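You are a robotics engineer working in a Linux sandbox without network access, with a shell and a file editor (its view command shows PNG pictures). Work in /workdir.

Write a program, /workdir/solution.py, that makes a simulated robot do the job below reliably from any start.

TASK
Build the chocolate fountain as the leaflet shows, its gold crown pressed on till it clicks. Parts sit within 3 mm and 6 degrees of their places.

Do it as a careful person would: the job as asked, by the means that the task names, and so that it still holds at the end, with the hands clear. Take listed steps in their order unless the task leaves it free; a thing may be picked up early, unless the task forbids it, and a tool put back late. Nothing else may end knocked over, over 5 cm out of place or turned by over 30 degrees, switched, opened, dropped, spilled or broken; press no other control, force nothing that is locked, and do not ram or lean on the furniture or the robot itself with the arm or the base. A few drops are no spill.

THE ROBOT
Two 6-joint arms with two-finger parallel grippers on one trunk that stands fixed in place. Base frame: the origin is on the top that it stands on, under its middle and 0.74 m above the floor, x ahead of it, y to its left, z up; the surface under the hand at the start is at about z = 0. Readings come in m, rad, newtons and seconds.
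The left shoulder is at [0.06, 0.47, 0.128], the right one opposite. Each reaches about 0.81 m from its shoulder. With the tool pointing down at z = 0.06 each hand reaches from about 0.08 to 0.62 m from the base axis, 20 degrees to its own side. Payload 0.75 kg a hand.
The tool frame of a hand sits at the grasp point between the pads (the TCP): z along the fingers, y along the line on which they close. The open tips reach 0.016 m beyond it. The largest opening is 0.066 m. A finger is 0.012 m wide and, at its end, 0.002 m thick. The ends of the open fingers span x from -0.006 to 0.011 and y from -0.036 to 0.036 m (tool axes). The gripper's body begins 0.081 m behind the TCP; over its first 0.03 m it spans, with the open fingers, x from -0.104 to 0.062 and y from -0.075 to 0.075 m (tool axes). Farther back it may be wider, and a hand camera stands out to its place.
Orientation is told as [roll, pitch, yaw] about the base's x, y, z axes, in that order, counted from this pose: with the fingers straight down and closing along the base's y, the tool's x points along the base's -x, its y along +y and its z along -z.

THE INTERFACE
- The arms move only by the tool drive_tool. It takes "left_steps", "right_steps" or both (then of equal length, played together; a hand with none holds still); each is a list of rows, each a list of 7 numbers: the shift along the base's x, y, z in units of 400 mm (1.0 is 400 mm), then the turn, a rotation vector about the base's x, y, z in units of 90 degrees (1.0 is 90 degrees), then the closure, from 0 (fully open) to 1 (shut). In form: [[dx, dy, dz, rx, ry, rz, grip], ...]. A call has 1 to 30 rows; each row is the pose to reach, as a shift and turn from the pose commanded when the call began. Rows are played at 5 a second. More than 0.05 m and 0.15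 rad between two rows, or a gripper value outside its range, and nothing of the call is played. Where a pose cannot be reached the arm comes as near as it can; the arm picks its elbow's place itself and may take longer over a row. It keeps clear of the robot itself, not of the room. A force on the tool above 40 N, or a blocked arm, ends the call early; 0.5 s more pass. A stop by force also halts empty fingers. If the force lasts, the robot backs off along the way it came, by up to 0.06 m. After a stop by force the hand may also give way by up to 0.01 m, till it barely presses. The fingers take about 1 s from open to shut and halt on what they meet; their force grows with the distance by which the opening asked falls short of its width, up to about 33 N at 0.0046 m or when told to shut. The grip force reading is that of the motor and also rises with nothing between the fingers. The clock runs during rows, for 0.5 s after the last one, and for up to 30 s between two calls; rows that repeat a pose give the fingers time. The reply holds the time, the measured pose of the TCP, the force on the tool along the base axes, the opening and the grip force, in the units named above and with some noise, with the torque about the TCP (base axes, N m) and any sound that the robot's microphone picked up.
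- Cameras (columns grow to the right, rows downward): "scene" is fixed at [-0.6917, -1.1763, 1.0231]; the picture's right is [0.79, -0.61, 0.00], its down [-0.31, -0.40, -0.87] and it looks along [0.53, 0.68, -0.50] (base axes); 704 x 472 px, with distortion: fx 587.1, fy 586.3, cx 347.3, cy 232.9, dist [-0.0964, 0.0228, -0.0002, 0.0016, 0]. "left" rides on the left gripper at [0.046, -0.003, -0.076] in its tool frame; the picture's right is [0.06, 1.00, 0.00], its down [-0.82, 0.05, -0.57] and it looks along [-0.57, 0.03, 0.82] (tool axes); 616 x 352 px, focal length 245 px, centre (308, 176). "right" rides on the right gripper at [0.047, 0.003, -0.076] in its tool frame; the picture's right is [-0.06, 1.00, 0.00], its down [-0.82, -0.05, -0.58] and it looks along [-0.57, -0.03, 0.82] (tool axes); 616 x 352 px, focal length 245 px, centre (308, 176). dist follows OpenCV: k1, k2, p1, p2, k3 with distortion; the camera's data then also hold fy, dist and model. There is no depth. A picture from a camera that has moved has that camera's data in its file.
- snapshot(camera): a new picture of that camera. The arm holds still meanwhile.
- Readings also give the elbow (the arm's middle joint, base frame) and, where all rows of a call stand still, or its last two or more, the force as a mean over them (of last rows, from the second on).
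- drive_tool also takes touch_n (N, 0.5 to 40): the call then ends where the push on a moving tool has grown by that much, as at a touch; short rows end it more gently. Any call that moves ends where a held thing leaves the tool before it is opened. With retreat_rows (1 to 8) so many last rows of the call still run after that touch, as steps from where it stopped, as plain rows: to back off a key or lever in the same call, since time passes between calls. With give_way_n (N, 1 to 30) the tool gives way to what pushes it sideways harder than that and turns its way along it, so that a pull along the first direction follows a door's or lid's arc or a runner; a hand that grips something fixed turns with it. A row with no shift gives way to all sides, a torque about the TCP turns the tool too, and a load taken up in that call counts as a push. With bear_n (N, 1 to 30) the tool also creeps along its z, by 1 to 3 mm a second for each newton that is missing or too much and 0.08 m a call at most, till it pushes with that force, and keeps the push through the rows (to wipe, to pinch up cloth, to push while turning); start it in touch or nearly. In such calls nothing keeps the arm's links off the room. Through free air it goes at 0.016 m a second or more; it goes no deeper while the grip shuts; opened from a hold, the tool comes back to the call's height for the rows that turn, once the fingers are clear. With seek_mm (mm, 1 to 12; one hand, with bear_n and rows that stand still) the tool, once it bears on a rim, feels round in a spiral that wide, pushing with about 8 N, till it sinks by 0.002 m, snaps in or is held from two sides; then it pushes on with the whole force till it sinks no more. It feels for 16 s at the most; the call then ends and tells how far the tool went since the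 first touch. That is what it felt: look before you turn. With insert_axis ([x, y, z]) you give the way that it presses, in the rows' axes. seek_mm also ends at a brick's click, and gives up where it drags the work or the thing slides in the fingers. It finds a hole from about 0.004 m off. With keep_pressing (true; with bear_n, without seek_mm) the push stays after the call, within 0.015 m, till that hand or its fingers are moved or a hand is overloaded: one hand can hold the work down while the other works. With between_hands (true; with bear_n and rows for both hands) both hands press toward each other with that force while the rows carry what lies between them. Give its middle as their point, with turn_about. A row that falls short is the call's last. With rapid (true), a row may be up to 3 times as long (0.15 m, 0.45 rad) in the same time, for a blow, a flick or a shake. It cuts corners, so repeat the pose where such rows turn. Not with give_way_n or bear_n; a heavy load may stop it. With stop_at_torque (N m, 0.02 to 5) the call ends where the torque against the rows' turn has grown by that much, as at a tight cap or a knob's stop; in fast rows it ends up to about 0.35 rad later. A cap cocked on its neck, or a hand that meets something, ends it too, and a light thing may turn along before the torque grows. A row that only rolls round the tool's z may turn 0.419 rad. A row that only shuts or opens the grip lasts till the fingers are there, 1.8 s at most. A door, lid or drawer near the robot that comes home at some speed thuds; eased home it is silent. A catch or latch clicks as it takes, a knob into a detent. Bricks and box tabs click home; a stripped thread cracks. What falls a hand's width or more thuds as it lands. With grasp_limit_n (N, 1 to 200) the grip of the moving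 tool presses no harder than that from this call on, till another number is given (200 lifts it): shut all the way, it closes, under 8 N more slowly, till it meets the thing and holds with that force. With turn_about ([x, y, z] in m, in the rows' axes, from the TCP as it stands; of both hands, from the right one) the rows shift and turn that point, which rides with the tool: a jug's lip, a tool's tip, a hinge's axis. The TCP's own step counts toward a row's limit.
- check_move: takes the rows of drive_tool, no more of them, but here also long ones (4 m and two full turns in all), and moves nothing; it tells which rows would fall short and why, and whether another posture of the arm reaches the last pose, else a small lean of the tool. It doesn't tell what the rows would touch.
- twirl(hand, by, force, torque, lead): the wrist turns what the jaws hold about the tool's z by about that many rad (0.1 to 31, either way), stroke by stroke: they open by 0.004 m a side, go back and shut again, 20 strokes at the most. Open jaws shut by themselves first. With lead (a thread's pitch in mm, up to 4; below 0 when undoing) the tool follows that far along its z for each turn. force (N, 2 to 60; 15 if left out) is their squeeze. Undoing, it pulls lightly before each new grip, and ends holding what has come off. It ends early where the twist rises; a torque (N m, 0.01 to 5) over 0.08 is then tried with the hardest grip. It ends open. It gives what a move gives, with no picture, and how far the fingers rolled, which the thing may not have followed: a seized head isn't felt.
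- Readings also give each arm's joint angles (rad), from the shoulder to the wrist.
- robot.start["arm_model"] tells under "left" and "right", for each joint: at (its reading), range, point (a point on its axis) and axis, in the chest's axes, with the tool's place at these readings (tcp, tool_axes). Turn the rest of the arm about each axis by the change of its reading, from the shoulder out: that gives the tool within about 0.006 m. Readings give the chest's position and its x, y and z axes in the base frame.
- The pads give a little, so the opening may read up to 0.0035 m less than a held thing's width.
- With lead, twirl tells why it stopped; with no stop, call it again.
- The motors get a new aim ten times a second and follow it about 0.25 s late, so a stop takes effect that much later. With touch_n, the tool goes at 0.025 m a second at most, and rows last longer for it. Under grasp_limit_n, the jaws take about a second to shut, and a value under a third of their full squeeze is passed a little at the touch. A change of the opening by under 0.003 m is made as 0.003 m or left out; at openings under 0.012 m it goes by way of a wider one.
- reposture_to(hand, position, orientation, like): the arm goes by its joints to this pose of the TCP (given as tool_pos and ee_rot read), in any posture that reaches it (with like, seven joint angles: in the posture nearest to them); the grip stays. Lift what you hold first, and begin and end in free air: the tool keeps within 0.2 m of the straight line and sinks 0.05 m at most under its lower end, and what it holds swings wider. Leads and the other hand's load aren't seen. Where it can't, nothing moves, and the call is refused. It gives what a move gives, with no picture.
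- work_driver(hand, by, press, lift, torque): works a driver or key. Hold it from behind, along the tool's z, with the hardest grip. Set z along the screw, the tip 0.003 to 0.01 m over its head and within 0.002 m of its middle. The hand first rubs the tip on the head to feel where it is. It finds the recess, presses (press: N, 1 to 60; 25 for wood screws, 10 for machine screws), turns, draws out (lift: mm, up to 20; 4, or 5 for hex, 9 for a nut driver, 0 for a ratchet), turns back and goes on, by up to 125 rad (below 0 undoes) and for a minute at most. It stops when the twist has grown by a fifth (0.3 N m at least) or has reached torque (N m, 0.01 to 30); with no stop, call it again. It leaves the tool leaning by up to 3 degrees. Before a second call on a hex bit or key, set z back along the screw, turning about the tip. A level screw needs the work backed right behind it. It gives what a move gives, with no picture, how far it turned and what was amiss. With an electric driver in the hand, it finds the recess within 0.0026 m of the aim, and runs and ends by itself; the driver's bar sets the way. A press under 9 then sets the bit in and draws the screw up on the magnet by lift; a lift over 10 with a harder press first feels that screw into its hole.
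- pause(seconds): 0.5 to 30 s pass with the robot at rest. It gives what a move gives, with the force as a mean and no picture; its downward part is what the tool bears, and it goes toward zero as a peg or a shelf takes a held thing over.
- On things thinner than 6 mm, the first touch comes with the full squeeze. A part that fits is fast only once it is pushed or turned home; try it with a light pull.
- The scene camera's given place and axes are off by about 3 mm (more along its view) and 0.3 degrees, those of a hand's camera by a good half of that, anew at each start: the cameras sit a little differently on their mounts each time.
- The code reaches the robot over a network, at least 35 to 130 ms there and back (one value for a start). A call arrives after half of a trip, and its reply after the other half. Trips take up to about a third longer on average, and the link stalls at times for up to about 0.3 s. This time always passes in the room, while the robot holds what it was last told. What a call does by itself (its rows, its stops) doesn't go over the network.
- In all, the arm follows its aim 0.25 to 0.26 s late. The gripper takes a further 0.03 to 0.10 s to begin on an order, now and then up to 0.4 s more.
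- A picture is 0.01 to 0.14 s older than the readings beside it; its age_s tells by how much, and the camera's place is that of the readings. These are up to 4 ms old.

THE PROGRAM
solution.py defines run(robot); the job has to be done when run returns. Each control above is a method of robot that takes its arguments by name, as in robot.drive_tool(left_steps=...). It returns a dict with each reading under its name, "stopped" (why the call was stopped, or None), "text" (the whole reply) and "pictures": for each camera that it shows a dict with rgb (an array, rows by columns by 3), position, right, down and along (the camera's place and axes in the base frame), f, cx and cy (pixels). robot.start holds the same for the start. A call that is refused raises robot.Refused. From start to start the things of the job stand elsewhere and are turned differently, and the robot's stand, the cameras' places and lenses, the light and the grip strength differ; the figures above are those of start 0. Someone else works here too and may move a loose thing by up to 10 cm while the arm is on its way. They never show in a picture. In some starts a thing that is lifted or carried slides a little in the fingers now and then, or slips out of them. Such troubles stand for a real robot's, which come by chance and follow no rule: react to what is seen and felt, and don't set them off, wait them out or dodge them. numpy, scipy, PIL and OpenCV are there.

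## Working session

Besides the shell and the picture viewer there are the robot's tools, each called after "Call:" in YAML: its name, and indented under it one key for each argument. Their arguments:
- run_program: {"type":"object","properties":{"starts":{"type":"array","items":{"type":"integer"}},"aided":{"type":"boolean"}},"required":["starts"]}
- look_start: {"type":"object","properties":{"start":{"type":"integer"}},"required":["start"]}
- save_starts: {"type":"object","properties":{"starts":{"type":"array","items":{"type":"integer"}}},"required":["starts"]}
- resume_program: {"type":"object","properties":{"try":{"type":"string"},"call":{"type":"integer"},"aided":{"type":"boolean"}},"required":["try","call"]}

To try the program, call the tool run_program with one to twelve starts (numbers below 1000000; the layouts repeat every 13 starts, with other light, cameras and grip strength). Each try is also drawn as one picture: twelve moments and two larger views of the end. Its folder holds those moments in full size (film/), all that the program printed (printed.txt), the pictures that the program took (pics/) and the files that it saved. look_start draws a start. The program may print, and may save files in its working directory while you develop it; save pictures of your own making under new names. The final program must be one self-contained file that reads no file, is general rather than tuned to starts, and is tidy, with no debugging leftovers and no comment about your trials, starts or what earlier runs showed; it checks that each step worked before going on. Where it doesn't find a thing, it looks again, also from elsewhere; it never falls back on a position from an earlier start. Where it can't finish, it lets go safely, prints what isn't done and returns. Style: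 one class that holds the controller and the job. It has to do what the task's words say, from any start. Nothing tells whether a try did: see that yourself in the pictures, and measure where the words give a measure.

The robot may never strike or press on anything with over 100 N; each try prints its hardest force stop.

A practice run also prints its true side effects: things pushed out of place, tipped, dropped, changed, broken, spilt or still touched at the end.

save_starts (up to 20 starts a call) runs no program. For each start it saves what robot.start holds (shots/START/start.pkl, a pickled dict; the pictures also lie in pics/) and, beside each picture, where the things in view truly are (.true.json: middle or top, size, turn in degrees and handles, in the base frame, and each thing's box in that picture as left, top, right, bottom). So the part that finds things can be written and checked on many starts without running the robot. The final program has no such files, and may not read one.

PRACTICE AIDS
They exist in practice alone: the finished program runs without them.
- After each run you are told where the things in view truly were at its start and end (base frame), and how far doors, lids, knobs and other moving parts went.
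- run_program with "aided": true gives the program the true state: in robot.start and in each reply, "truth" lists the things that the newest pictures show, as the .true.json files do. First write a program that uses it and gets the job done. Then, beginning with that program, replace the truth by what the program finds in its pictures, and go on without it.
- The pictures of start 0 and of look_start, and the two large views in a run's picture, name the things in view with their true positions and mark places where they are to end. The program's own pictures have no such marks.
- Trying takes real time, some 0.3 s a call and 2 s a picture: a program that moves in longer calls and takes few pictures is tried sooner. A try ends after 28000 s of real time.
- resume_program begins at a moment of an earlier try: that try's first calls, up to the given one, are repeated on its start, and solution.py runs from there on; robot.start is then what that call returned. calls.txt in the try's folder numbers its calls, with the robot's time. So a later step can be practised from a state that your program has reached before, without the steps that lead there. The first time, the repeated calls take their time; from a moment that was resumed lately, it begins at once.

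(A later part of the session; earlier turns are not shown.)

```bash
cd /workdir; ls -la . dev dev/src tmp; cat dev/build.py; cat dev/src/a_geom.py dev/src/b_shapes.py
```

```text
.:
total 88
drwxr-xr-x  8 agent agent  4096 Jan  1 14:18 .
drwxr-xr-x 22 root  root   4096 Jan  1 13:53 ..
drwxr-xr-x  3 agent agent  4096 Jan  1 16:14 dev
drwxr-xr-x  2 agent agent  4096 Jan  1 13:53 pics
drwxr-xr-x 16 agent agent  4096 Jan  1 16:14 runs
drwxr-xr-x 15 agent agent  4096 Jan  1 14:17 shots
-rw-r--r--  1 agent agent 57273 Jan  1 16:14 solution.py
drwxr-xr-x  3 agent agent  4096 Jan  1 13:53 start0
drwxr-xr-x  2 agent agent  4096 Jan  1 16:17 tmp

dev:
total 160
drwxr-xr-x 3 agent agent  4096 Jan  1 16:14 .
drwxr-xr-x 8 agent agent  4096 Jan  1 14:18 ..
-rw-r--r-- 1 agent agent  3817 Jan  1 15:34 ba.py
-rw-r--r-- 1 agent agent  1718 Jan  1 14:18 base.py
-rw-r--r-- 1 agent agent   338 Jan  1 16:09 build.py
-rw-r--r-- 1 agent agent  2151 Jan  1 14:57 col.py
-rw-r--r-- 1 agent agent   489 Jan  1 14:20 crop.py
-rw-r--r-- 1 agent agent  2739 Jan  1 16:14 debug.py
-rw-r--r-- 1 agent agent   561 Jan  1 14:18 e1.py
-rw-r--r-- 1 agent agent  1624 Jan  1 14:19 e2.py
-rw-r--r-- 1 agent agent   850 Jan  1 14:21 e3.py
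-rw-r--r-- 1 agent agent  1037 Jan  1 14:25 e4.py
-rw-r--r-- 1 agent agent  1313 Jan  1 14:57 e5.py
-rw-r--r-- 1 agent agent   726 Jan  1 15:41 e6.py
-rw-r--r-- 1 agent agent   985 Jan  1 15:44 e7.py
-rw-r--r-- 1 agent agent  5268 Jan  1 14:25 kin.py
-rw-r--r-- 1 agent agent 54295 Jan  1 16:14 main.py
-rw-r--r-- 1 agent agent  1958 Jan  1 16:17 off.py
-rw-r--r-- 1 agent agent  5815 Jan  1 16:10 sba.py
-rw-r--r-- 1 agent agent  2134 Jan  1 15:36 shapes.json
-rw-r--r-- 1 agent agent  3044 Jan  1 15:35 shapes.py
-rw-r--r-- 1 agent agent   989 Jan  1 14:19 sheet.py
drwxr-xr-x 2 agent agent  4096 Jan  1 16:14 src
-rw-r--r-- 1 agent agent  6882 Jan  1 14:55 vis.py

dev/src:
total 76
drwxr-xr-x 2 agent agent 4096 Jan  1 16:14 .
drwxr-xr-x 3 agent agent 4096 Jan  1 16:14 ..
-rw-r--r-- 1 agent agent 8147 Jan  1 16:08 a_geom.py
-rw-r--r-- 1 agent agent 8749 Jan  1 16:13 b_shapes.py
-rw-r--r-- 1 agent agent 9733 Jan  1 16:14 c_vision.py
-rw-r--r-- 1 agent agent 1869 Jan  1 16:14 d_plan.py
-rw-r--r-- 1 agent agent 9979 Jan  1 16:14 e_state.py
-rw-r--r-- 1 agent agent 9480 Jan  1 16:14 f_move.py
-rw-r--r-- 1 agent agent 6338 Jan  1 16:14 g_find.py

tmp:
total 10832
drwxr-xr-x 2 agent agent    4096 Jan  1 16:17 .
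drwxr-xr-x 8 agent agent    4096 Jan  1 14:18 ..
-rw-r--r-- 1 agent agent     297 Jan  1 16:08 aug.py
-rw-r--r-- 1 agent agent     461 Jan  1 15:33 b1.py
-rw-r--r-- 1 agent agent     591 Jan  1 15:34 b2.py
-rw-r--r-- 1 agent agent     743 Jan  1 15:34 b3.py
-rw-r--r-- 1 agent agent    1481 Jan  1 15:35 b4.py
-rw-r--r-- 1 agent agent     683 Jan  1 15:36 b5.py
-rw-r--r-- 1 agent agent    2838 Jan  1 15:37 b6.py
-rw-r--r-- 1 agent agent    1515 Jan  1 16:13 cov.py
-rw-r--r-- 1 agent agent    1348 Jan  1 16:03 db.py
-rw-r--r-- 1 agent agent    2551 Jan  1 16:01 f1.py
-rw-r--r-- 1 agent agent    1157 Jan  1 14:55 fm.py
-rw-r--r-- 1 agent agent     961 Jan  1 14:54 fr.py
-rw-r--r-- 1 agent agent     655 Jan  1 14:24 k.py
-rw-r--r-- 1 agent agent  216960 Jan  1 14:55 mask_006_start7_left.npy
-rw-r--r-- 1 agent agent  216960 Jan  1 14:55 mask_006_start7_right.npy
-rw-r--r-- 1 agent agent  216960 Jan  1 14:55 mask_006_start8_left.npy
-rw-r--r-- 1 agent agent  216960 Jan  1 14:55 mask_006_start8_right.npy
-rw-r--r-- 1 agent agent     839 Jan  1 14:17 ov.py
-rw-r--r-- 1 agent agent 4483006 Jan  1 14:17 ov0.png
-rw-r--r-- 1 agent agent 2563141 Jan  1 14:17 ov1.png
-rw-r--r-- 1 agent agent     235 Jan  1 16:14 r1.py
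-rw-r--r-- 1 agent agent 1771123 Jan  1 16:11 s.png
-rw-r--r-- 1 agent agent  643317 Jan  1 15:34 s1.png
-rw-r--r-- 1 agent agent     849 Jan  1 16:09 t1.py
-rw-r--r-- 1 agent agent    2219 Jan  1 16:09 t2.py
-rw-r--r-- 1 agent agent    1315 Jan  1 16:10 t3.py
-rw-r--r-- 1 agent agent    1034 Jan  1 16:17 t4.py
-rw-r--r-- 1 agent agent  665063 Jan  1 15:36 truecams.pkl
import glob,sys
src=''.join(open(f).read() for f in sorted(glob.glob('/workdir/dev/src/[a-y]_*.py')))
open('/workdir/dev/main.py','w').write(src)
if len(sys.argv)>1:
    extra='' if sys.argv[1]=='final' else '\n\n'+open('/workdir/dev/debug.py').read()+'\n\n'+open(sys.argv[1]).read()
    open('/workdir/solution.py','w').write(src+extra)
"""Builds the chocolate fountain: basin, auger, column, three tiers, crown and guide go onto the base.

One Kalman filter holds the arms' unknown errors and the poses of all things. It is fed by fitting
the things' outlines to the hand cameras' pictures. One hand carries a part while the other watches.
Lengths are in metres, except in the tables of shapes and grips, which are in millimetres.
"""
import itertools
from types import SimpleNamespace as Record

import cv2
import numpy as np
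from scipy.spatial import ConvexHull
from scipy.spatial.transform import Rotation

MM = 1e-3
DEG = np.pi / 180
UP = np.array([0.0, 0.0, 1.0])
FINGERS_DOWN = np.diag([-1.0, 1.0, -1.0])


# ---------------------------------------------------------------- poses (4 x 4, also in batches)

def about(axis, angle):
    """Rotation about the y (1) or z (2) axis."""
    angle = np.asarray(angle, float)
    i, j = (axis + 1) % 3, (axis + 2) % 3
    R = np.zeros(angle.shape + (3, 3))
    R[..., axis, axis] = 1
    R[..., i, i] = R[..., j, j] = np.cos(angle)
    R[..., j, i] = np.sin(angle)
    R[..., i, j] = -R[..., j, i]
    return R


def rotation(vector):
    return cv2.Rodrigues(np.array(vector, float))[0]


def rotation_vector(R):
    return Rotation.from_matrix(R).as_rotvec()


def attitude(yaw, tilt):
    """Tool axes with level jaws and the fingers leaning from the vertical by tilt, toward yaw."""
    return about(2, yaw) @ about(1, -np.asarray(tilt)) @ FINGERS_DOWN


def pose(place, R=np.eye(3)):
    place = np.asarray(place, float)
    T = np.zeros(np.broadcast_shapes(place.shape[:-1], R.shape[:-2]) + (4, 4))
    T[..., :3, :3], T[..., :3, 3], T[..., 3, 3] = R, place, 1
    return T


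def inverse(T):
    return pose(-T[:3, 3] @ T[:3, :3], T[:3, :3].T)


def carry(T, points):
    return points @ np.swapaxes(T[..., :3, :3], -1, -2) + T[..., None, :3, 3]


def shifted(T, step):
    return pose(T[..., :3, 3] + step, T[..., :3, :3])


def motion(twist, centre):
    """The pose change that shifts by twist[:3] and turns by twist[3:] about centre."""
    R = rotation(twist[3:])
    return pose(centre + twist[:3] - R @ centre, R)


def twist_between(start, end, centre):
    change = end @ inverse(start)
    return np.r_[carry(change, centre[None])[0] - centre, rotation_vector(change[:3, :3])]


def twist_basis(centre, axes=np.eye(3)):
    """Columns: the twists about the origin of unit shifts along, and turns about, axes at centre."""
    return np.block([[axes, np.cross(centre, axes.T).T], [np.zeros((3, 3)), axes]])


def tilt_of(T):
    return np.arccos(np.clip(T[2, 2], -1, 1))


def wrap(angle, period=2 * np.pi):
    return (angle + period / 2) % period - period / 2


def unit(vectors):
    return vectors / (np.linalg.norm(vectors, axis=-1, keepdims=True) + 1e-12)


# ---------------------------------------------------------------- the arms

HANDS = ("left", "right")
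OTHER = {"left": "right", "right": "left"}
SIDE = {"left": 1, "right": -1}
SHOULDER = {hand: np.array([0.06, 0.47 * SIDE[hand], 0.128]) for hand in HANDS}
UPPER_ARM, FOREARM, WRIST_TO_TOOL = np.array([0.0595, 0.0, 0.3]), 0.3, 0.1998
JOINT_LOW = np.array([-3.054, -1.815, 0.035, -3.054, -1.833, -3.054])
JOINT_HIGH = np.array([3.054, 1.222, 3.107, 3.054, 2.199, 3.054])
LINK_WEIGHTS = (7.8, 7.8, 8.8)
OPENING = 0.066


def chain(hand, q):
    """The tool's pose, and each joint's origin and axis, at the joint angles q."""
    sense = -SIDE[hand]
    turret = about(2, sense * q[..., 0])
    upper = turret @ about(1, q[..., 1])
    fore = upper @ about(1, q[..., 2])
    fork = fore @ about(2, sense * q[..., 3])
    tool = fork @ about(1, q[..., 4]) @ about(2, sense * q[..., 5])
    elbow = SHOULDER[hand] + upper @ UPPER_ARM
    wrist = elbow + FOREARM * fore[..., 2]
    shoulder = np.broadcast_to(SHOULDER[hand], elbow.shape)
    origins = np.stack([shoulder, shoulder, elbow, wrist, wrist, wrist], -2)
    axes = np.stack([sense * turret[..., 2], turret[..., 1], turret[..., 1],
                     sense * fore[..., 2], fork[..., 1], sense * tool[..., 2]], -2)
    return pose(wrist + WRIST_TO_TOOL * tool[..., 2], tool), origins, axes


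def joint_angles(hand, T, bend):
    """Joint angles for tool poses, with the wrist bent to the side bend (1 or -1); NaN out of reach."""
    sense, R = -SIDE[hand], T[..., :3, :3]
    wrist = T[..., :3, 3] - WRIST_TO_TOOL * R[..., 2] - SHOULDER[hand]
    upper, crank = np.linalg.norm(UPPER_ARM), np.arctan2(UPPER_ARM[0], UPPER_ARM[2])
    cosine = ((wrist ** 2).sum(-1) - upper ** 2 - FOREARM ** 2) / (2 * upper * FOREARM)
    fold = np.arccos(np.where(np.abs(cosine) < 1, cosine, np.nan))
    heading = np.arctan2(wrist[..., 1], wrist[..., 0])
    lean = (np.arctan2(np.hypot(wrist[..., 0], wrist[..., 1]), wrist[..., 2])
            - np.arctan2(FOREARM * np.sin(fold), upper + FOREARM * cosine) - crank)
    M = np.swapaxes(about(2, heading) @ about(1, lean + fold + crank), -1, -2) @ R
    return np.stack([sense * heading, lean, fold + crank,
                     sense * np.arctan2(bend * M[..., 1, 2], bend * M[..., 0, 2]),
                     bend * np.arccos(np.clip(M[..., 2, 2], -1, 1)),
                     sense * np.arctan2(bend * M[..., 2, 1], -bend * M[..., 2, 0])], -1)


def gravity_torques(hand, q):
    """Torque on joints 1 to 4 from the arm's own weight, and from one newton in the jaws."""
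    tool, origins, axes = chain(hand, q)

    def lever(point):
        return (np.cross(point - origins, -UP) * axes).sum(1)[1:5]

    centres = (origins[1:3].mean(0), origins[2:4].mean(0), tool[:3, 3] - 0.11 * tool[:3, 2])
    borne = ([1, 0, 0, 0], [1, 1, 0, 0], [1, 1, 1, 1])
    own = sum(weight * lever(centre) * by for weight, centre, by in zip(LINK_WEIGHTS, centres, borne))
    return own, lever(tool[:3, 3])


def half_spaces(corners):
    return np.unique(ConvexHull(corners).equations.round(6), axis=0)


def hand_hulls(gap):
    """Convex pieces of a hand, as corners in the tool's frame."""
    tip = [(x, y, 14) for x in (-3, 10) for y in (0, 2)] + [
        (-11, 0, -50), (-26, 27, -50), (23, 0, -50), (23, 27, -50)]
    knee = [(x, y, z) for x, z in ((-11, -50), (30, -51), (15, -66), (17, -81), (-17, -81)) for y in (0, 26)]
    fingers = [(np.array(piece) * MM + [0, gap / 2, 0]) * [1, side, 1]
               for piece in (tip, knee) for side in (1, -1)]
    boxes = (((-30, 30), (-75, 75), (-115, -81)), ((-104, 64), (-28, 28), (-140, -81)),
             ((-40, 40), (-40, 40), (-230, -115)))
    return fingers + [np.array(list(itertools.product(*box))) * MM for box in boxes]


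def finger_balls(gap):
    """Rows of x, y, z and radius in the tool's frame."""
    balls = []
    for t in np.linspace(0, 1, 7):
        radius = 2 + 12 * t
        for x, side in itertools.product((-2 - 10 * t, 9 + 7 * t), (1, -1)):
            balls.append((x, side * (gap / 2 / MM + radius), 13 - 75 * t, radius))
    return np.array(balls) * MM


PALM_BALLS = MM * np.array(
    [(x, y, -96, 15) for x in (-15, 0, 15) for y in np.linspace(-60, 60, 7)]
    + [(x, y, -98, 17) for x in np.linspace(-87, 45, 8) for y in (-14, 14)]
    + [(46, 0, -78, 16), (-78, 0, -125, 28), (-40, 0, -125, 30), (35, 0, -120, 27)]
    + [(0, 0, z, 42) for z in (-130, -165, -200)])


def arm_balls(hand, q, gap):
    """The fingers, the palm, the forearm and the upper arm, each as balls in the arm's frame."""
    tool, origins, _ = chain(hand, q)
    share = np.linspace(0, 1, 7)[:, None]

    def with_radius(centres, radius):
        return np.concatenate([centres, np.broadcast_to(radius, centres.shape[:-1])[..., None]], -1)

    def link(a, b):
        return with_radius(origins[..., a:a + 1, :] * (1 - share) + origins[..., b:b + 1, :] * share, 0.04)

    fingers, palm = (with_radius(carry(tool, b[:, :3]), b[:, 3]) for b in (finger_balls(gap), PALM_BALLS))
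    return fingers, palm, link(2, 3), link(1, 2)


def ball_gap(a, b):
    """The least distance between each set of balls in a and the balls b."""
    apart = (a[..., :3] ** 2).sum(-1)[..., None] + (b[:, :3] ** 2).sum(1) - 2 * a[..., :3] @ b[:, :3].T
    return (np.sqrt(np.maximum(apart, 0)) - a[..., 3:] - b[:, 3]).min((-1, -2))


# ---------------------------------------------------------------- the things

SHARP, ROUND, UNSEEN = 1, 0, -1
FIELD_REACH = 120


def turned(profile, tint=None, probes=(), helix=None, solid=None):
    """A turned thing. profile: radius, height and kind of edge, counter-clockwise round its section.

    probes are rings that show the colour tint; solid is the section that hides and blocks, if other.
    """
    rows = np.array(profile + profile[:1], float)
    section = rows[:, :2] if solid is None else np.array(solid + solid[:1], float)
    r, z = rows[:, 0] * MM, rows[:, 1] * MM
    normals = unit(np.c_[np.diff(z), -np.diff(r)])
    radius, height = section.max(0)
    field = np.ones((int(height) + 2 * FIELD_REACH, int(radius) + FIELD_REACH), np.uint8)
    cv2.fillPoly(field, [np.round(section + [0, FIELD_REACH]).astype(np.int32)], 0)
    return Record(r=r, z=z, kind=rows[:, 2], normals=normals, section=section * MM, radius=radius * MM,
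                  height=height * MM, tint=tint, probes=np.array(probes) * MM, helix=helix,
                  field=cv2.distanceTransform(field, cv2.DIST_L2, cv2.DIST_MASK_PRECISE) * MM)


def tier(radius, height, bore):
    collar, shoulder = bore + 3, height - 11
    dome = [(radius + (collar - radius) * t,
             0.6 + (shoulder - 0.6) * t * (1 + (1 - t) * (1.35 + 0.95 * (1 - 2 * t))), ROUND)
            for t in (0, 0.08, 0.18, 0.3, 0.45, 0.6, 0.8)]
    return turned([(radius - 2, 0, UNSEEN), (radius, 0, SHARP)] + dome + [
        (collar, shoulder, SHARP), (collar, height, SHARP), (bore, height, SHARP), (bore, height - 13.4, SHARP),
        (collar, height - 13.5, UNSEEN), (0.75 * radius, 0.55 * shoulder, UNSEEN)])


SHAPES = {
    "base": turned([(0, 0.5, UNSEEN), (77.8, 0.5, SHARP), (77.9, 12, ROUND), (76.4, 35, ROUND), (72.4, 63.4, ROUND),
                    (69.2, 69.4, ROUND), (62.3, 70, SHARP), (7.9, 70, SHARP), (7.9, 100.4, ROUND),
                    (6.5, 102, UNSEEN), (4.5, 102, UNSEEN), (4.5, 115, UNSEEN), (0, 115, UNSEEN)],
                   "red", [(68, 69)]),
    "basin": turned([(8.2, 0, UNSEEN), (68.7, 0, SHARP), (89, 31.8, ROUND), (90.9, 32.8, SHARP), (90.9, 35, SHARP),
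                     (85.3, 35, SHARP), (69, 6.2, SHARP), (65, 4, UNSEEN), (15.5, 4, SHARP),
                     (15.5, 28.3, ROUND), (13.8, 30, SHARP), (8.2, 30, SHARP)]),
    "holder": turned([(0, 0, UNSEEN), (35.8, 0, SHARP), (35.8, 7.6, SHARP), (8, 7.7, UNSEEN), (8, 20, UNSEEN),
                      (0, 20, UNSEEN)], "dark", [(27, 7.6)]),
    "auger": turned([(0, 0, UNSEEN), (13.6, 0, SHARP), (13.6, 17.5, SHARP), (6.9, 17.6, UNSEEN), (6.9, 120, SHARP),
                     (3, 120, ROUND), (3, 142, ROUND), (1.5, 145, ROUND), (0, 145, UNSEEN)],
                    helix=(13.5 * MM, 14 * MM, 6.75, (115 * MM, 117 * MM)),
                    solid=[(0, 0), (13.5, 0), (13.5, 117), (7, 117), (7, 120), (3, 120), (3, 145), (0, 145)]),
    "column": turned([(15.8, 0, UNSEEN), (26.45, 0, SHARP), (26.45, 58, SHARP), (23.95, 58, SHARP),
                      (23.95, 93, SHARP), (21.45, 93, SHARP), (21.45, 125, SHARP), (18.95, 125, SHARP),
                      (18.95, 155, SHARP), (15.8, 155, SHARP)]),
    "large tier": tier(67.4, 34, 24.4),
    "medium tier": tier(54.6, 31, 21.9),
    "small tier": tier(42.7, 28, 19.4),
    "crown": turned([(19.5, 0, UNSEEN), (23, 0, SHARP), (23, 16, ROUND), (29, 26, SHARP), (26, 26, SHARP),
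                     (20, 16, ROUND), (20, 15, SHARP), (16, 15, SHARP), (16, 10, SHARP), (19.5, 10, UNSEEN)],
                    "gold", [(24, 23)]),
    "guide": turned([(3.4, 0, UNSEEN), (13.8, 0, SHARP), (13.8, 7.8, UNSEEN), (18.5, 7.8, SHARP),
                     (18.5, 10.8, SHARP), (10, 10.8, ROUND), (10, 34, SHARP), (3.4, 34, SHARP)],
                    "dark", [(14, 10.8), (6, 34)]),
}
LEAFLET_FACE = np.array([(-96, -210, 0), (-96, 210, 0), (39, 210, 265), (39, -210, 265)]) * MM
LEAFLET_HULL = half_spaces(np.vstack([LEAFLET_FACE, LEAFLET_FACE[:2] * [-1, 1, 1]]))
MAST_FOOT = turned([(0, 0, UNSEEN), (55, 0, UNSEEN), (55, 600, UNSEEN), (0, 600, UNSEEN)])
ARM_FOOT = turned([(0, 0, UNSEEN), (105, 0, UNSEEN), (105, 25, UNSEEN), (70, 25, UNSEEN), (70, 150, UNSEEN),
                   (0, 150, UNSEEN)])
FIXTURES = [(MAST_FOOT, pose([0, 0, 0]))] + [(ARM_FOOT, pose(SHOULDER[hand] * [1, 1, 0])) for hand in HANDS]


def distance_to(shape, T, points):
    """Distance of points from a turned thing at T, cut off at about FIELD_REACH."""
    local = (points - T[:3, 3]) @ T[:3, :3] / MM
    rows, columns = shape.field.shape
    row = np.clip(local[..., 2] + FIELD_REACH + 0.5, 0, rows - 1).astype(int)
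    column = np.minimum(np.hypot(local[..., 0], local[..., 1]) + 0.5, columns - 1).astype(int)
    return shape.field[row, column]


def ring(radius, height, angles):
    return np.c_[radius * np.cos(angles), radius * np.sin(angles), np.broadcast_to(height, angles.shape)]


def surface_balls(shape):
    """Small balls that cover a turned thing."""
    corners, angles = shape.section, np.arange(12) * np.pi / 6
    stops = [a + (b - a) * t for a, b in zip(corners, corners[1:])
             for t in np.arange(0, 1, 0.03 / np.linalg.norm(b - a))]
    points = np.vstack([ring(r, z, angles) for r, z in stops])
    return np.c_[points, np.full(len(points), 0.04 * shape.radius)]


def hidden_by_turned(section, points, eye, skin=0.25 * MM, start=1.2 * MM):
    """Which points a turned solid hides from the eye; both are given in its frame."""
    ray = eye - points
    length = np.linalg.norm(ray, axis=1, keepdims=True)
    (x, y, z), (dx, dy, dz) = points.T[..., None], (ray / length).T[..., None]
    step = np.diff(section, axis=0)
    inward = skin * unit(np.c_[-step[:, 1], step[:, 0]])
    (r0, z0), (r1, z1) = (section[:-1] + inward).T, (section[1:] + inward).T
    flat = np.abs(z1 - z0) < 1e-6
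    with np.errstate(all="ignore"):
        t = (z0 - z) / dz
        r = np.hypot(x + t * dx, y + t * dy)
        hit = flat & (t > start) & (t < length) & (np.abs(r - (r0 + r1) / 2) < np.abs(r1 - r0) / 2 - skin)
        slope = (r1 - r0) / (z1 - z0)
        here = r0 + slope * (z - z0)
        a, b = dx * dx + dy * dy - (slope * dz) ** 2, x * dx + y * dy - here * slope * dz
        root = np.sqrt(b * b - a * (x * x + y * y - here * here))
        for t in ((root - b) / a, (-root - b) / a):
            hit |= ~flat & (t > start) & (t < length) & ((z + t * dz - z0) * (z + t * dz - z1) < 0)
    return hit.any(1)


def hidden_by_hull(planes, points):
    """Which points a convex solid hides from an eye at the origin."""
    along = points @ planes[:, :3].T
    with np.errstate(all="ignore"):
        t = -planes[:, 3] / along
    return np.where(along < 0, t, 0).max(1).clip(0) < np.where(along > 0, t, 1).min(1).clip(None, 1)


def outline(shape, eye, spacing):
    """Points and tangents of the edges that a turned thing shows to the eye, all in its frame."""
    r, z, (nr, nz) = shape.r, shape.z, shape.normals.T
    away, bearing = np.hypot(eye[0], eye[1]), np.arctan2(eye[1], eye[0])
    points, tangents = [], []
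    for i in range(len(nr)):
        if r[i] > 0 and shape.kind[i] != UNSEEN:
            angles = np.linspace(0, 2 * np.pi, max(12, int(2 * np.pi * r[i] / spacing)), endpoint=False)
            before, after = (nr[j] * (away * np.cos(angles - bearing) - r[i]) + nz[j] * (eye[2] - z[i]) > 0
                             for j in (i - 1, i))
            angles = angles[before | after if shape.kind[i] == SHARP else before ^ after]
            points.append(ring(r[i], z[i], angles))
            tangents.append(ring(1, 0, angles + np.pi / 2))
        if nr[i] > 0.05 and max(shape.kind[i:i + 2]) != UNSEEN:
            cosine = (nr[i] * r[i] - nz[i] * (eye[2] - z[i])) / (nr[i] * away + 1e-12)
            if abs(cosine) < 1:
                count = max(1, int(np.hypot(r[i + 1] - r[i], z[i + 1] - z[i]) / spacing))
                t = np.tile((np.arange(count) + 0.5) / count, 2)
                angles = bearing + np.repeat([1, -1], count) * np.arccos(cosine)
                points.append(ring(r[i] + (r[i + 1] - r[i]) * t, z[i] + (z[i + 1] - z[i]) * t, angles))
                tangents.append(ring(-nz[i], nr[i], angles))
    if shape.helix:
        radius, pitch, turns, tops = shape.helix
        angles = -np.arange(0, 2 * np.pi * turns, spacing / radius)
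        angles = angles[away * np.cos(angles - bearing) > radius]
        for top in tops:
            points.append(ring(radius, top + pitch * angles / (2 * np.pi), angles))
            tangents.append(unit(ring(radius, pitch / (2 * np.pi), angles + np.pi / 2)))
    points, tangents = np.vstack(points), np.vstack(tangents)
    seen = ~hidden_by_turned(np.c_[r, z], points, eye)
    return points[seen], tangents[seen]
```

```bash
cd /workdir; cat dev/src/c_vision.py dev/src/d_plan.py
```

```text
# ---------------------------------------------------------------- pictures (all in the camera's frame)

EDGE_NOISE = 0.6


def develop(picture):
    """A picture with its lens and a map of its edges' directions, as doubled angles."""
    image = cv2.GaussianBlur(picture["rgb"].astype(np.float32), (0, 0), 0.6)
    gx, gy = (cv2.Sobel(image, cv2.CV_32F, *order) / 8 for order in ((1, 0), (0, 1)))
    xx, yy, xy = (gx * gx).mean(2), (gy * gy).mean(2), (gx * gy).mean(2)
    directions = np.dstack([xx - yy, 2 * xy]) / (xx + yy + 25)[..., None]
    return Record(image=image, directions=directions, f=picture["f"], size=np.array(image.shape[1::-1]),
                  centre=np.array([picture["cx"], picture["cy"]]) - 0.5)


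def project(view, points):
    return points[..., :2] / np.maximum(points[..., 2:], 1e-3) * view.f + view.centre


def in_picture(view, points, border=4):
    pixels = project(view, points)
    return (points[..., 2] > 0.015) & ((pixels > border) & (pixels < view.size - 1 - border)).all(-1)


def edge_normals(points, tangents):
    along = unit(tangents[..., :2] * points[..., 2:] - points[..., :2] * tangents[..., 2:])
    return np.stack([-along[..., 1], along[..., 0]], -1)


def nearest_edges(view, pixels, normals, reach):
    """For each pixel, the offset along its normal to the likeliest edge, and that edge's weight."""
    t = np.arange(-reach - 1, reach + 1.01, 0.5)
    line = pixels[:, None] + normals[:, None] * t[:, None]
    sideways = np.c_[-normals[:, 1], normals[:, 0]][:, None]
    colours = sum(cv2.remap(view.image, (line + k * sideways).astype(np.float32), None, cv2.INTER_CUBIC,
                            borderMode=cv2.BORDER_REPLICATE) for k in (-1, 0, 1)) / 3
    slope = np.sqrt(((colours[:, 2:] - colours[:, :-2]) ** 2).mean(2))
    a, b, c, t = slope[:, :-2], slope[:, 1:-1], slope[:, 2:], t[2:-2]
    peak = (b >= a) & (b > c) & (b > 2.5)
    best = np.arange(len(pixels)), (peak * b / (b + 8) * np.exp(-0.5 * (t / (0.8 * reach)) ** 2)).argmax(1)
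    a, b, c = a[best], b[best], c[best]
    return t[best[1]] + 0.25 * (a - c) / np.minimum(a - 2 * b + c, -1e-6) * peak[best], \
        peak[best] * b * b / (b * b + 36)


def pixel_slopes(view, points, normals, centre):
    """How far each point moves along its normal, in pixels, for a twist about centre."""
    depth = points[:, 2:]
    slope = np.c_[normals, -(normals * points[:, :2]).sum(1, keepdims=True) / depth] * view.f / depth
    return np.c_[slope, np.cross(points - centre, slope)]


def refine(view, points, tangents, centre, prior, twist, reaches):
    """Moves edge points onto the picture's edges. prior is the twist's information matrix."""
    for reach in reaches:
        T = motion(twist, centre)
        moved = carry(T, points)
        normals = edge_normals(moved, tangents @ T[:3, :3].T)
        offsets, strength = nearest_edges(view, project(view, moved), normals, reach)
        slopes, step = pixel_slopes(view, moved, normals, centre + twist[:3]), np.zeros(6)
        for _ in range(4):
            misses = offsets - slopes @ step
            weights = strength / (1 + (misses / (0.3 * reach)) ** 2) / EDGE_NOISE ** 2
            information = slopes.T @ (slopes * weights[:, None])
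            step = np.linalg.solve(information + prior, slopes.T @ (weights * offsets) - prior @ twist)
        twist = twist + step
    score = (strength * (np.abs(offsets - slopes @ step) < 0.7)).mean()
    return Record(twist=twist, information=information, score=score, surprise=twist @ prior @ twist)


def likely_twists(view, points, tangents, centre, spread, keep=4):
    """Twists within the covariance spread at which the points lie on many edges of their direction."""
    middle = points.mean(0)
    sway = pixel_slopes(view, np.array([middle, middle]), np.eye(2), centre)
    sway_spread = sway @ spread @ sway.T + 0.25 * np.eye(2)
    gain = spread @ sway.T @ np.linalg.inv(sway_spread)
    rest = spread - gain @ sway @ spread
    slopes = pixel_slopes(view, points, edge_normals(points, tangents), centre)
    blur = np.sqrt(((slopes @ rest) * slopes).sum(1).mean())
    reach = int(min(90, 3 + 3.5 * np.sqrt(np.diag(sway_spread).max())))
    border = reach + 60
    field = cv2.copyMakeBorder(cv2.GaussianBlur(view.directions, (0, 0), 1.2), *[border] * 4, cv2.BORDER_CONSTANT)
    shifts = np.dstack(np.meshgrid(*[np.arange(-reach, reach + 1)] * 2))
    penalty = 0.002 * ((shifts @ np.linalg.inv(sway_spread)) * shifts).sum(2)
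    draws = np.random.default_rng(0).multivariate_normal(np.zeros(6), rest, int(min(70, 4 * blur ** 2)),
                                                         check_valid="ignore")
    found = []
    for twist in np.vstack([np.zeros(6), 1.2 * draws]):
        T = motion(twist, centre)
        moved = carry(T, points)
        nx, ny = edge_normals(moved, tangents @ T[:3, :3].T).T
        pixels = np.clip(np.round(project(view, moved)), -59, view.size + 58).astype(int)
        low, high = pixels.min(0), pixels.max(0)
        template = np.zeros((*(high - low + 1)[::-1], 2), np.float32)
        np.add.at(template, tuple((pixels - low).T[::-1]), np.c_[nx * nx - ny * ny, 2 * nx * ny])
        (left, top), (right, bottom) = low + border - reach, high + border + reach + 1
        fit = cv2.matchTemplate(field[top:bottom, left:right], template, cv2.TM_CCORR) / len(points) - penalty
        for _ in range(2):
            best = np.unravel_index(fit.argmax(), fit.shape)
            wanted = project(view, moved.mean(0)) + shifts[best]
            guess = twist + gain @ shifts[best]
            guess += gain @ (wanted - project(view, carry(motion(guess, centre), middle[None])[0]))
            found.append((fit[best], guess))
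            fit[np.abs(shifts - shifts[best]).max(2) < 4] = -1
    return [twist for _, twist in sorted(found, key=lambda entry: -entry[0])[:keep]]


def tint_map(view, tint):
    red, green, blue = np.moveaxis(view.image, 2, 0)
    if tint == "red":
        return (red > 1.8 * green) & (red > 1.6 * blue) & (red > 45)
    if tint == "gold":
        return (red > 1.9 * blue) & (green > 1.5 * blue) & (green > 0.55 * red) & (red > 45)
    return view.image.max(2) < 0.45 * np.percentile(green, 85)


def read_map(view, layer, points):
    """A map's values where the points show, and whether they do."""
    seen = in_picture(view, points)
    column, row = np.moveaxis(np.where(seen[..., None], project(view, points) + 0.5, 0).astype(int), -1, 0)
    return layer[row, column], seen & view.free[row, column]


def edge_support(view, points, tangents):
    """For each set of edge points: the mean agreement with the picture, times the share seen; and that share."""
    directions, seen = read_map(view, view.soft, points)
    nx, ny = np.moveaxis(edge_normals(points, tangents), -1, 0)
    agreement = directions[..., 0] * (nx * nx - ny * ny) + directions[..., 1] * 2 * nx * ny
    return (agreement * seen).mean(-1), seen.mean(-1)


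def turned_support(view, shape, places, count):
    """edge_support for a turned thing upright at each of the places, lessened where its colour is missing."""
    eye, to_camera = view.camera[:3, 3] - places, inverse(view.camera).astype(np.float32)
    away = np.hypot(eye[:, 0], eye[:, 1])
    support, share = np.zeros((2, len(places)))
    showing = in_picture(view, carry(to_camera, places + UP * shape.height / 2), -30) & (away < 0.5)
    band = np.where(showing, away // 0.03, -1)
    tint = tint_map(view, shape.tint) if shape.tint else None
    for index in (np.flatnonzero(band == b) for b in np.unique(band[showing])):
        points, tangents = outline(shape, np.array([away[index].mean(), 0, eye[0, 2]]), shape.radius / 12)
        chosen = np.linspace(0, len(points) - 1, count).astype(int)
        T = to_camera @ pose(places[index], about(2, np.arctan2(eye[index, 1], eye[index, 0]))).astype(np.float32)
        support[index], share[index] = edge_support(
            view, carry(T, points[chosen].astype(np.float32)),
            tangents[chosen].astype(np.float32) @ np.swapaxes(T[:, :3, :3], 1, 2))
        if shape.tint:
            probes = np.vstack([ring(r, z, np.arange(8) * np.pi / 4) for r, z in shape.probes])
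            tinted, seen = read_map(view, tint, carry(T, probes))
            support[index] *= np.minimum(1, 1.6 * (tinted & seen).sum(1) / np.maximum(seen.sum(1), 1))
    return support, share


def leaflet_support(view, places, yaw):
    sides = np.roll(LEAFLET_FACE, -1, 0) - LEAFLET_FACE
    points = (LEAFLET_FACE + sides * np.linspace(0.02, 0.98, 16)[:, None, None]).reshape(-1, 3)
    T = inverse(view.camera) @ pose(places, about(2, yaw))
    return edge_support(view, carry(T, points), np.tile(unit(sides), (16, 1)) @ T[0, :3, :3].T)


def grid(xs, ys, step, height=0.0):
    x, y = np.meshgrid(np.arange(*xs, step), np.arange(*ys, step))
    return np.c_[x.ravel(), y.ravel(), np.full(x.size, height)]


def likely_places(views, shape, places, most=8):
    """Scores and places at which a turned thing best explains the pictures."""
    support, share = np.sum([turned_support(view, shape, places, 48) for view in views], axis=0)
    score, peaks = support / (share + 0.5), []
    for _ in range(most):
        peaks.append(places[score.argmax()])
        score[np.linalg.norm(places - peaks[-1], axis=1) < 0.015] = -1
    around = np.array(peaks)[:, None] + grid((-4.5 * MM, 5 * MM), (-4.5 * MM, 5 * MM), 1.5 * MM)
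    support, share = np.stack([turned_support(view, shape, around.reshape(-1, 3), 120) for view in views],
                              axis=1).reshape(2, len(views), most, -1)
    scores = support.max(2).sum(0) / (share.mean(2).sum(0) + 0.4)
    return list(zip(scores, around[np.arange(most), support.sum(0).argmax(1)]))


# ---------------------------------------------------------------- the workplace and the steps

TABLE = ((0.03, 0.74), (-0.68, 0.56))
CLUTTER_HEIGHT, TALLEST_THING = 0.09, 0.18
SHOULDER_GIVE = 0.0036
REST = (20, 0.22, 0.33, 10)
SURVEY = ((70, 0.22, 0.31, -10), (70, 0.14, 0.31, 0), (-10, 0.14, 0.31, 0), (0, 0.26, 0.31, -10),
          (40, 0.22, 0.31, -10), (30, 0.34, 0.31, 0), (20, 0.38, 0.31, 20), (40, 0.42, 0.31, 0))
FINGER_CORNER = np.array([10, 0, 15]) * MM


def part(tilts, onto, **lengths):
    return Record(tilts=np.array(tilts) * DEG, onto=onto, **{key: mm * MM for key, mm in lengths.items()})


# In the leaflet's order. A part is gripped where it is width thick, the fingers leaning by one of tilts,
# their lowest corner tip above its foot and past beyond its axis. Its hole's mouth lies mouth above its foot.
# Its foot ends seat above the table. It clears the tower hover above that, and meets the close fit on
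# the thing onto gate above it.
PARTS = {
    "basin": part((30, 35, 40), "base", width=31, tip=11, past=3, mouth=0, seat=70, hover=45, gate=32),
    "auger": part((52, 56, 60), "base", width=27, tip=5, past=8, mouth=0, seat=102, hover=13, gate=13),
    "column": part((54, 58, 62, 66), "basin", width=48, tip=64, past=10, mouth=0, seat=74, hover=160, gate=26),
    "large tier": part((46, 50, 54), "column", width=55, tip=24.5, past=1, mouth=20, seat=112, hover=135, gate=35),
    "medium tier": part((46, 50, 54), "column", width=50, tip=21.5, past=1, mouth=17, seat=150, hover=97, gate=32),
    "small tier": part((42, 46, 50, 54), "column", width=45, tip=18.5, past=1, mouth=14, seat=185, hover=62, gate=30),
    "crown": part((42, 46, 50, 54), "column", width=58, tip=14, past=6, mouth=0, seat=219, hover=28, gate=10),
    "guide": part((42, 46, 50, 54), "auger", width=20, tip=20, past=5, mouth=0, seat=226, hover=21, gate=21),
}
```

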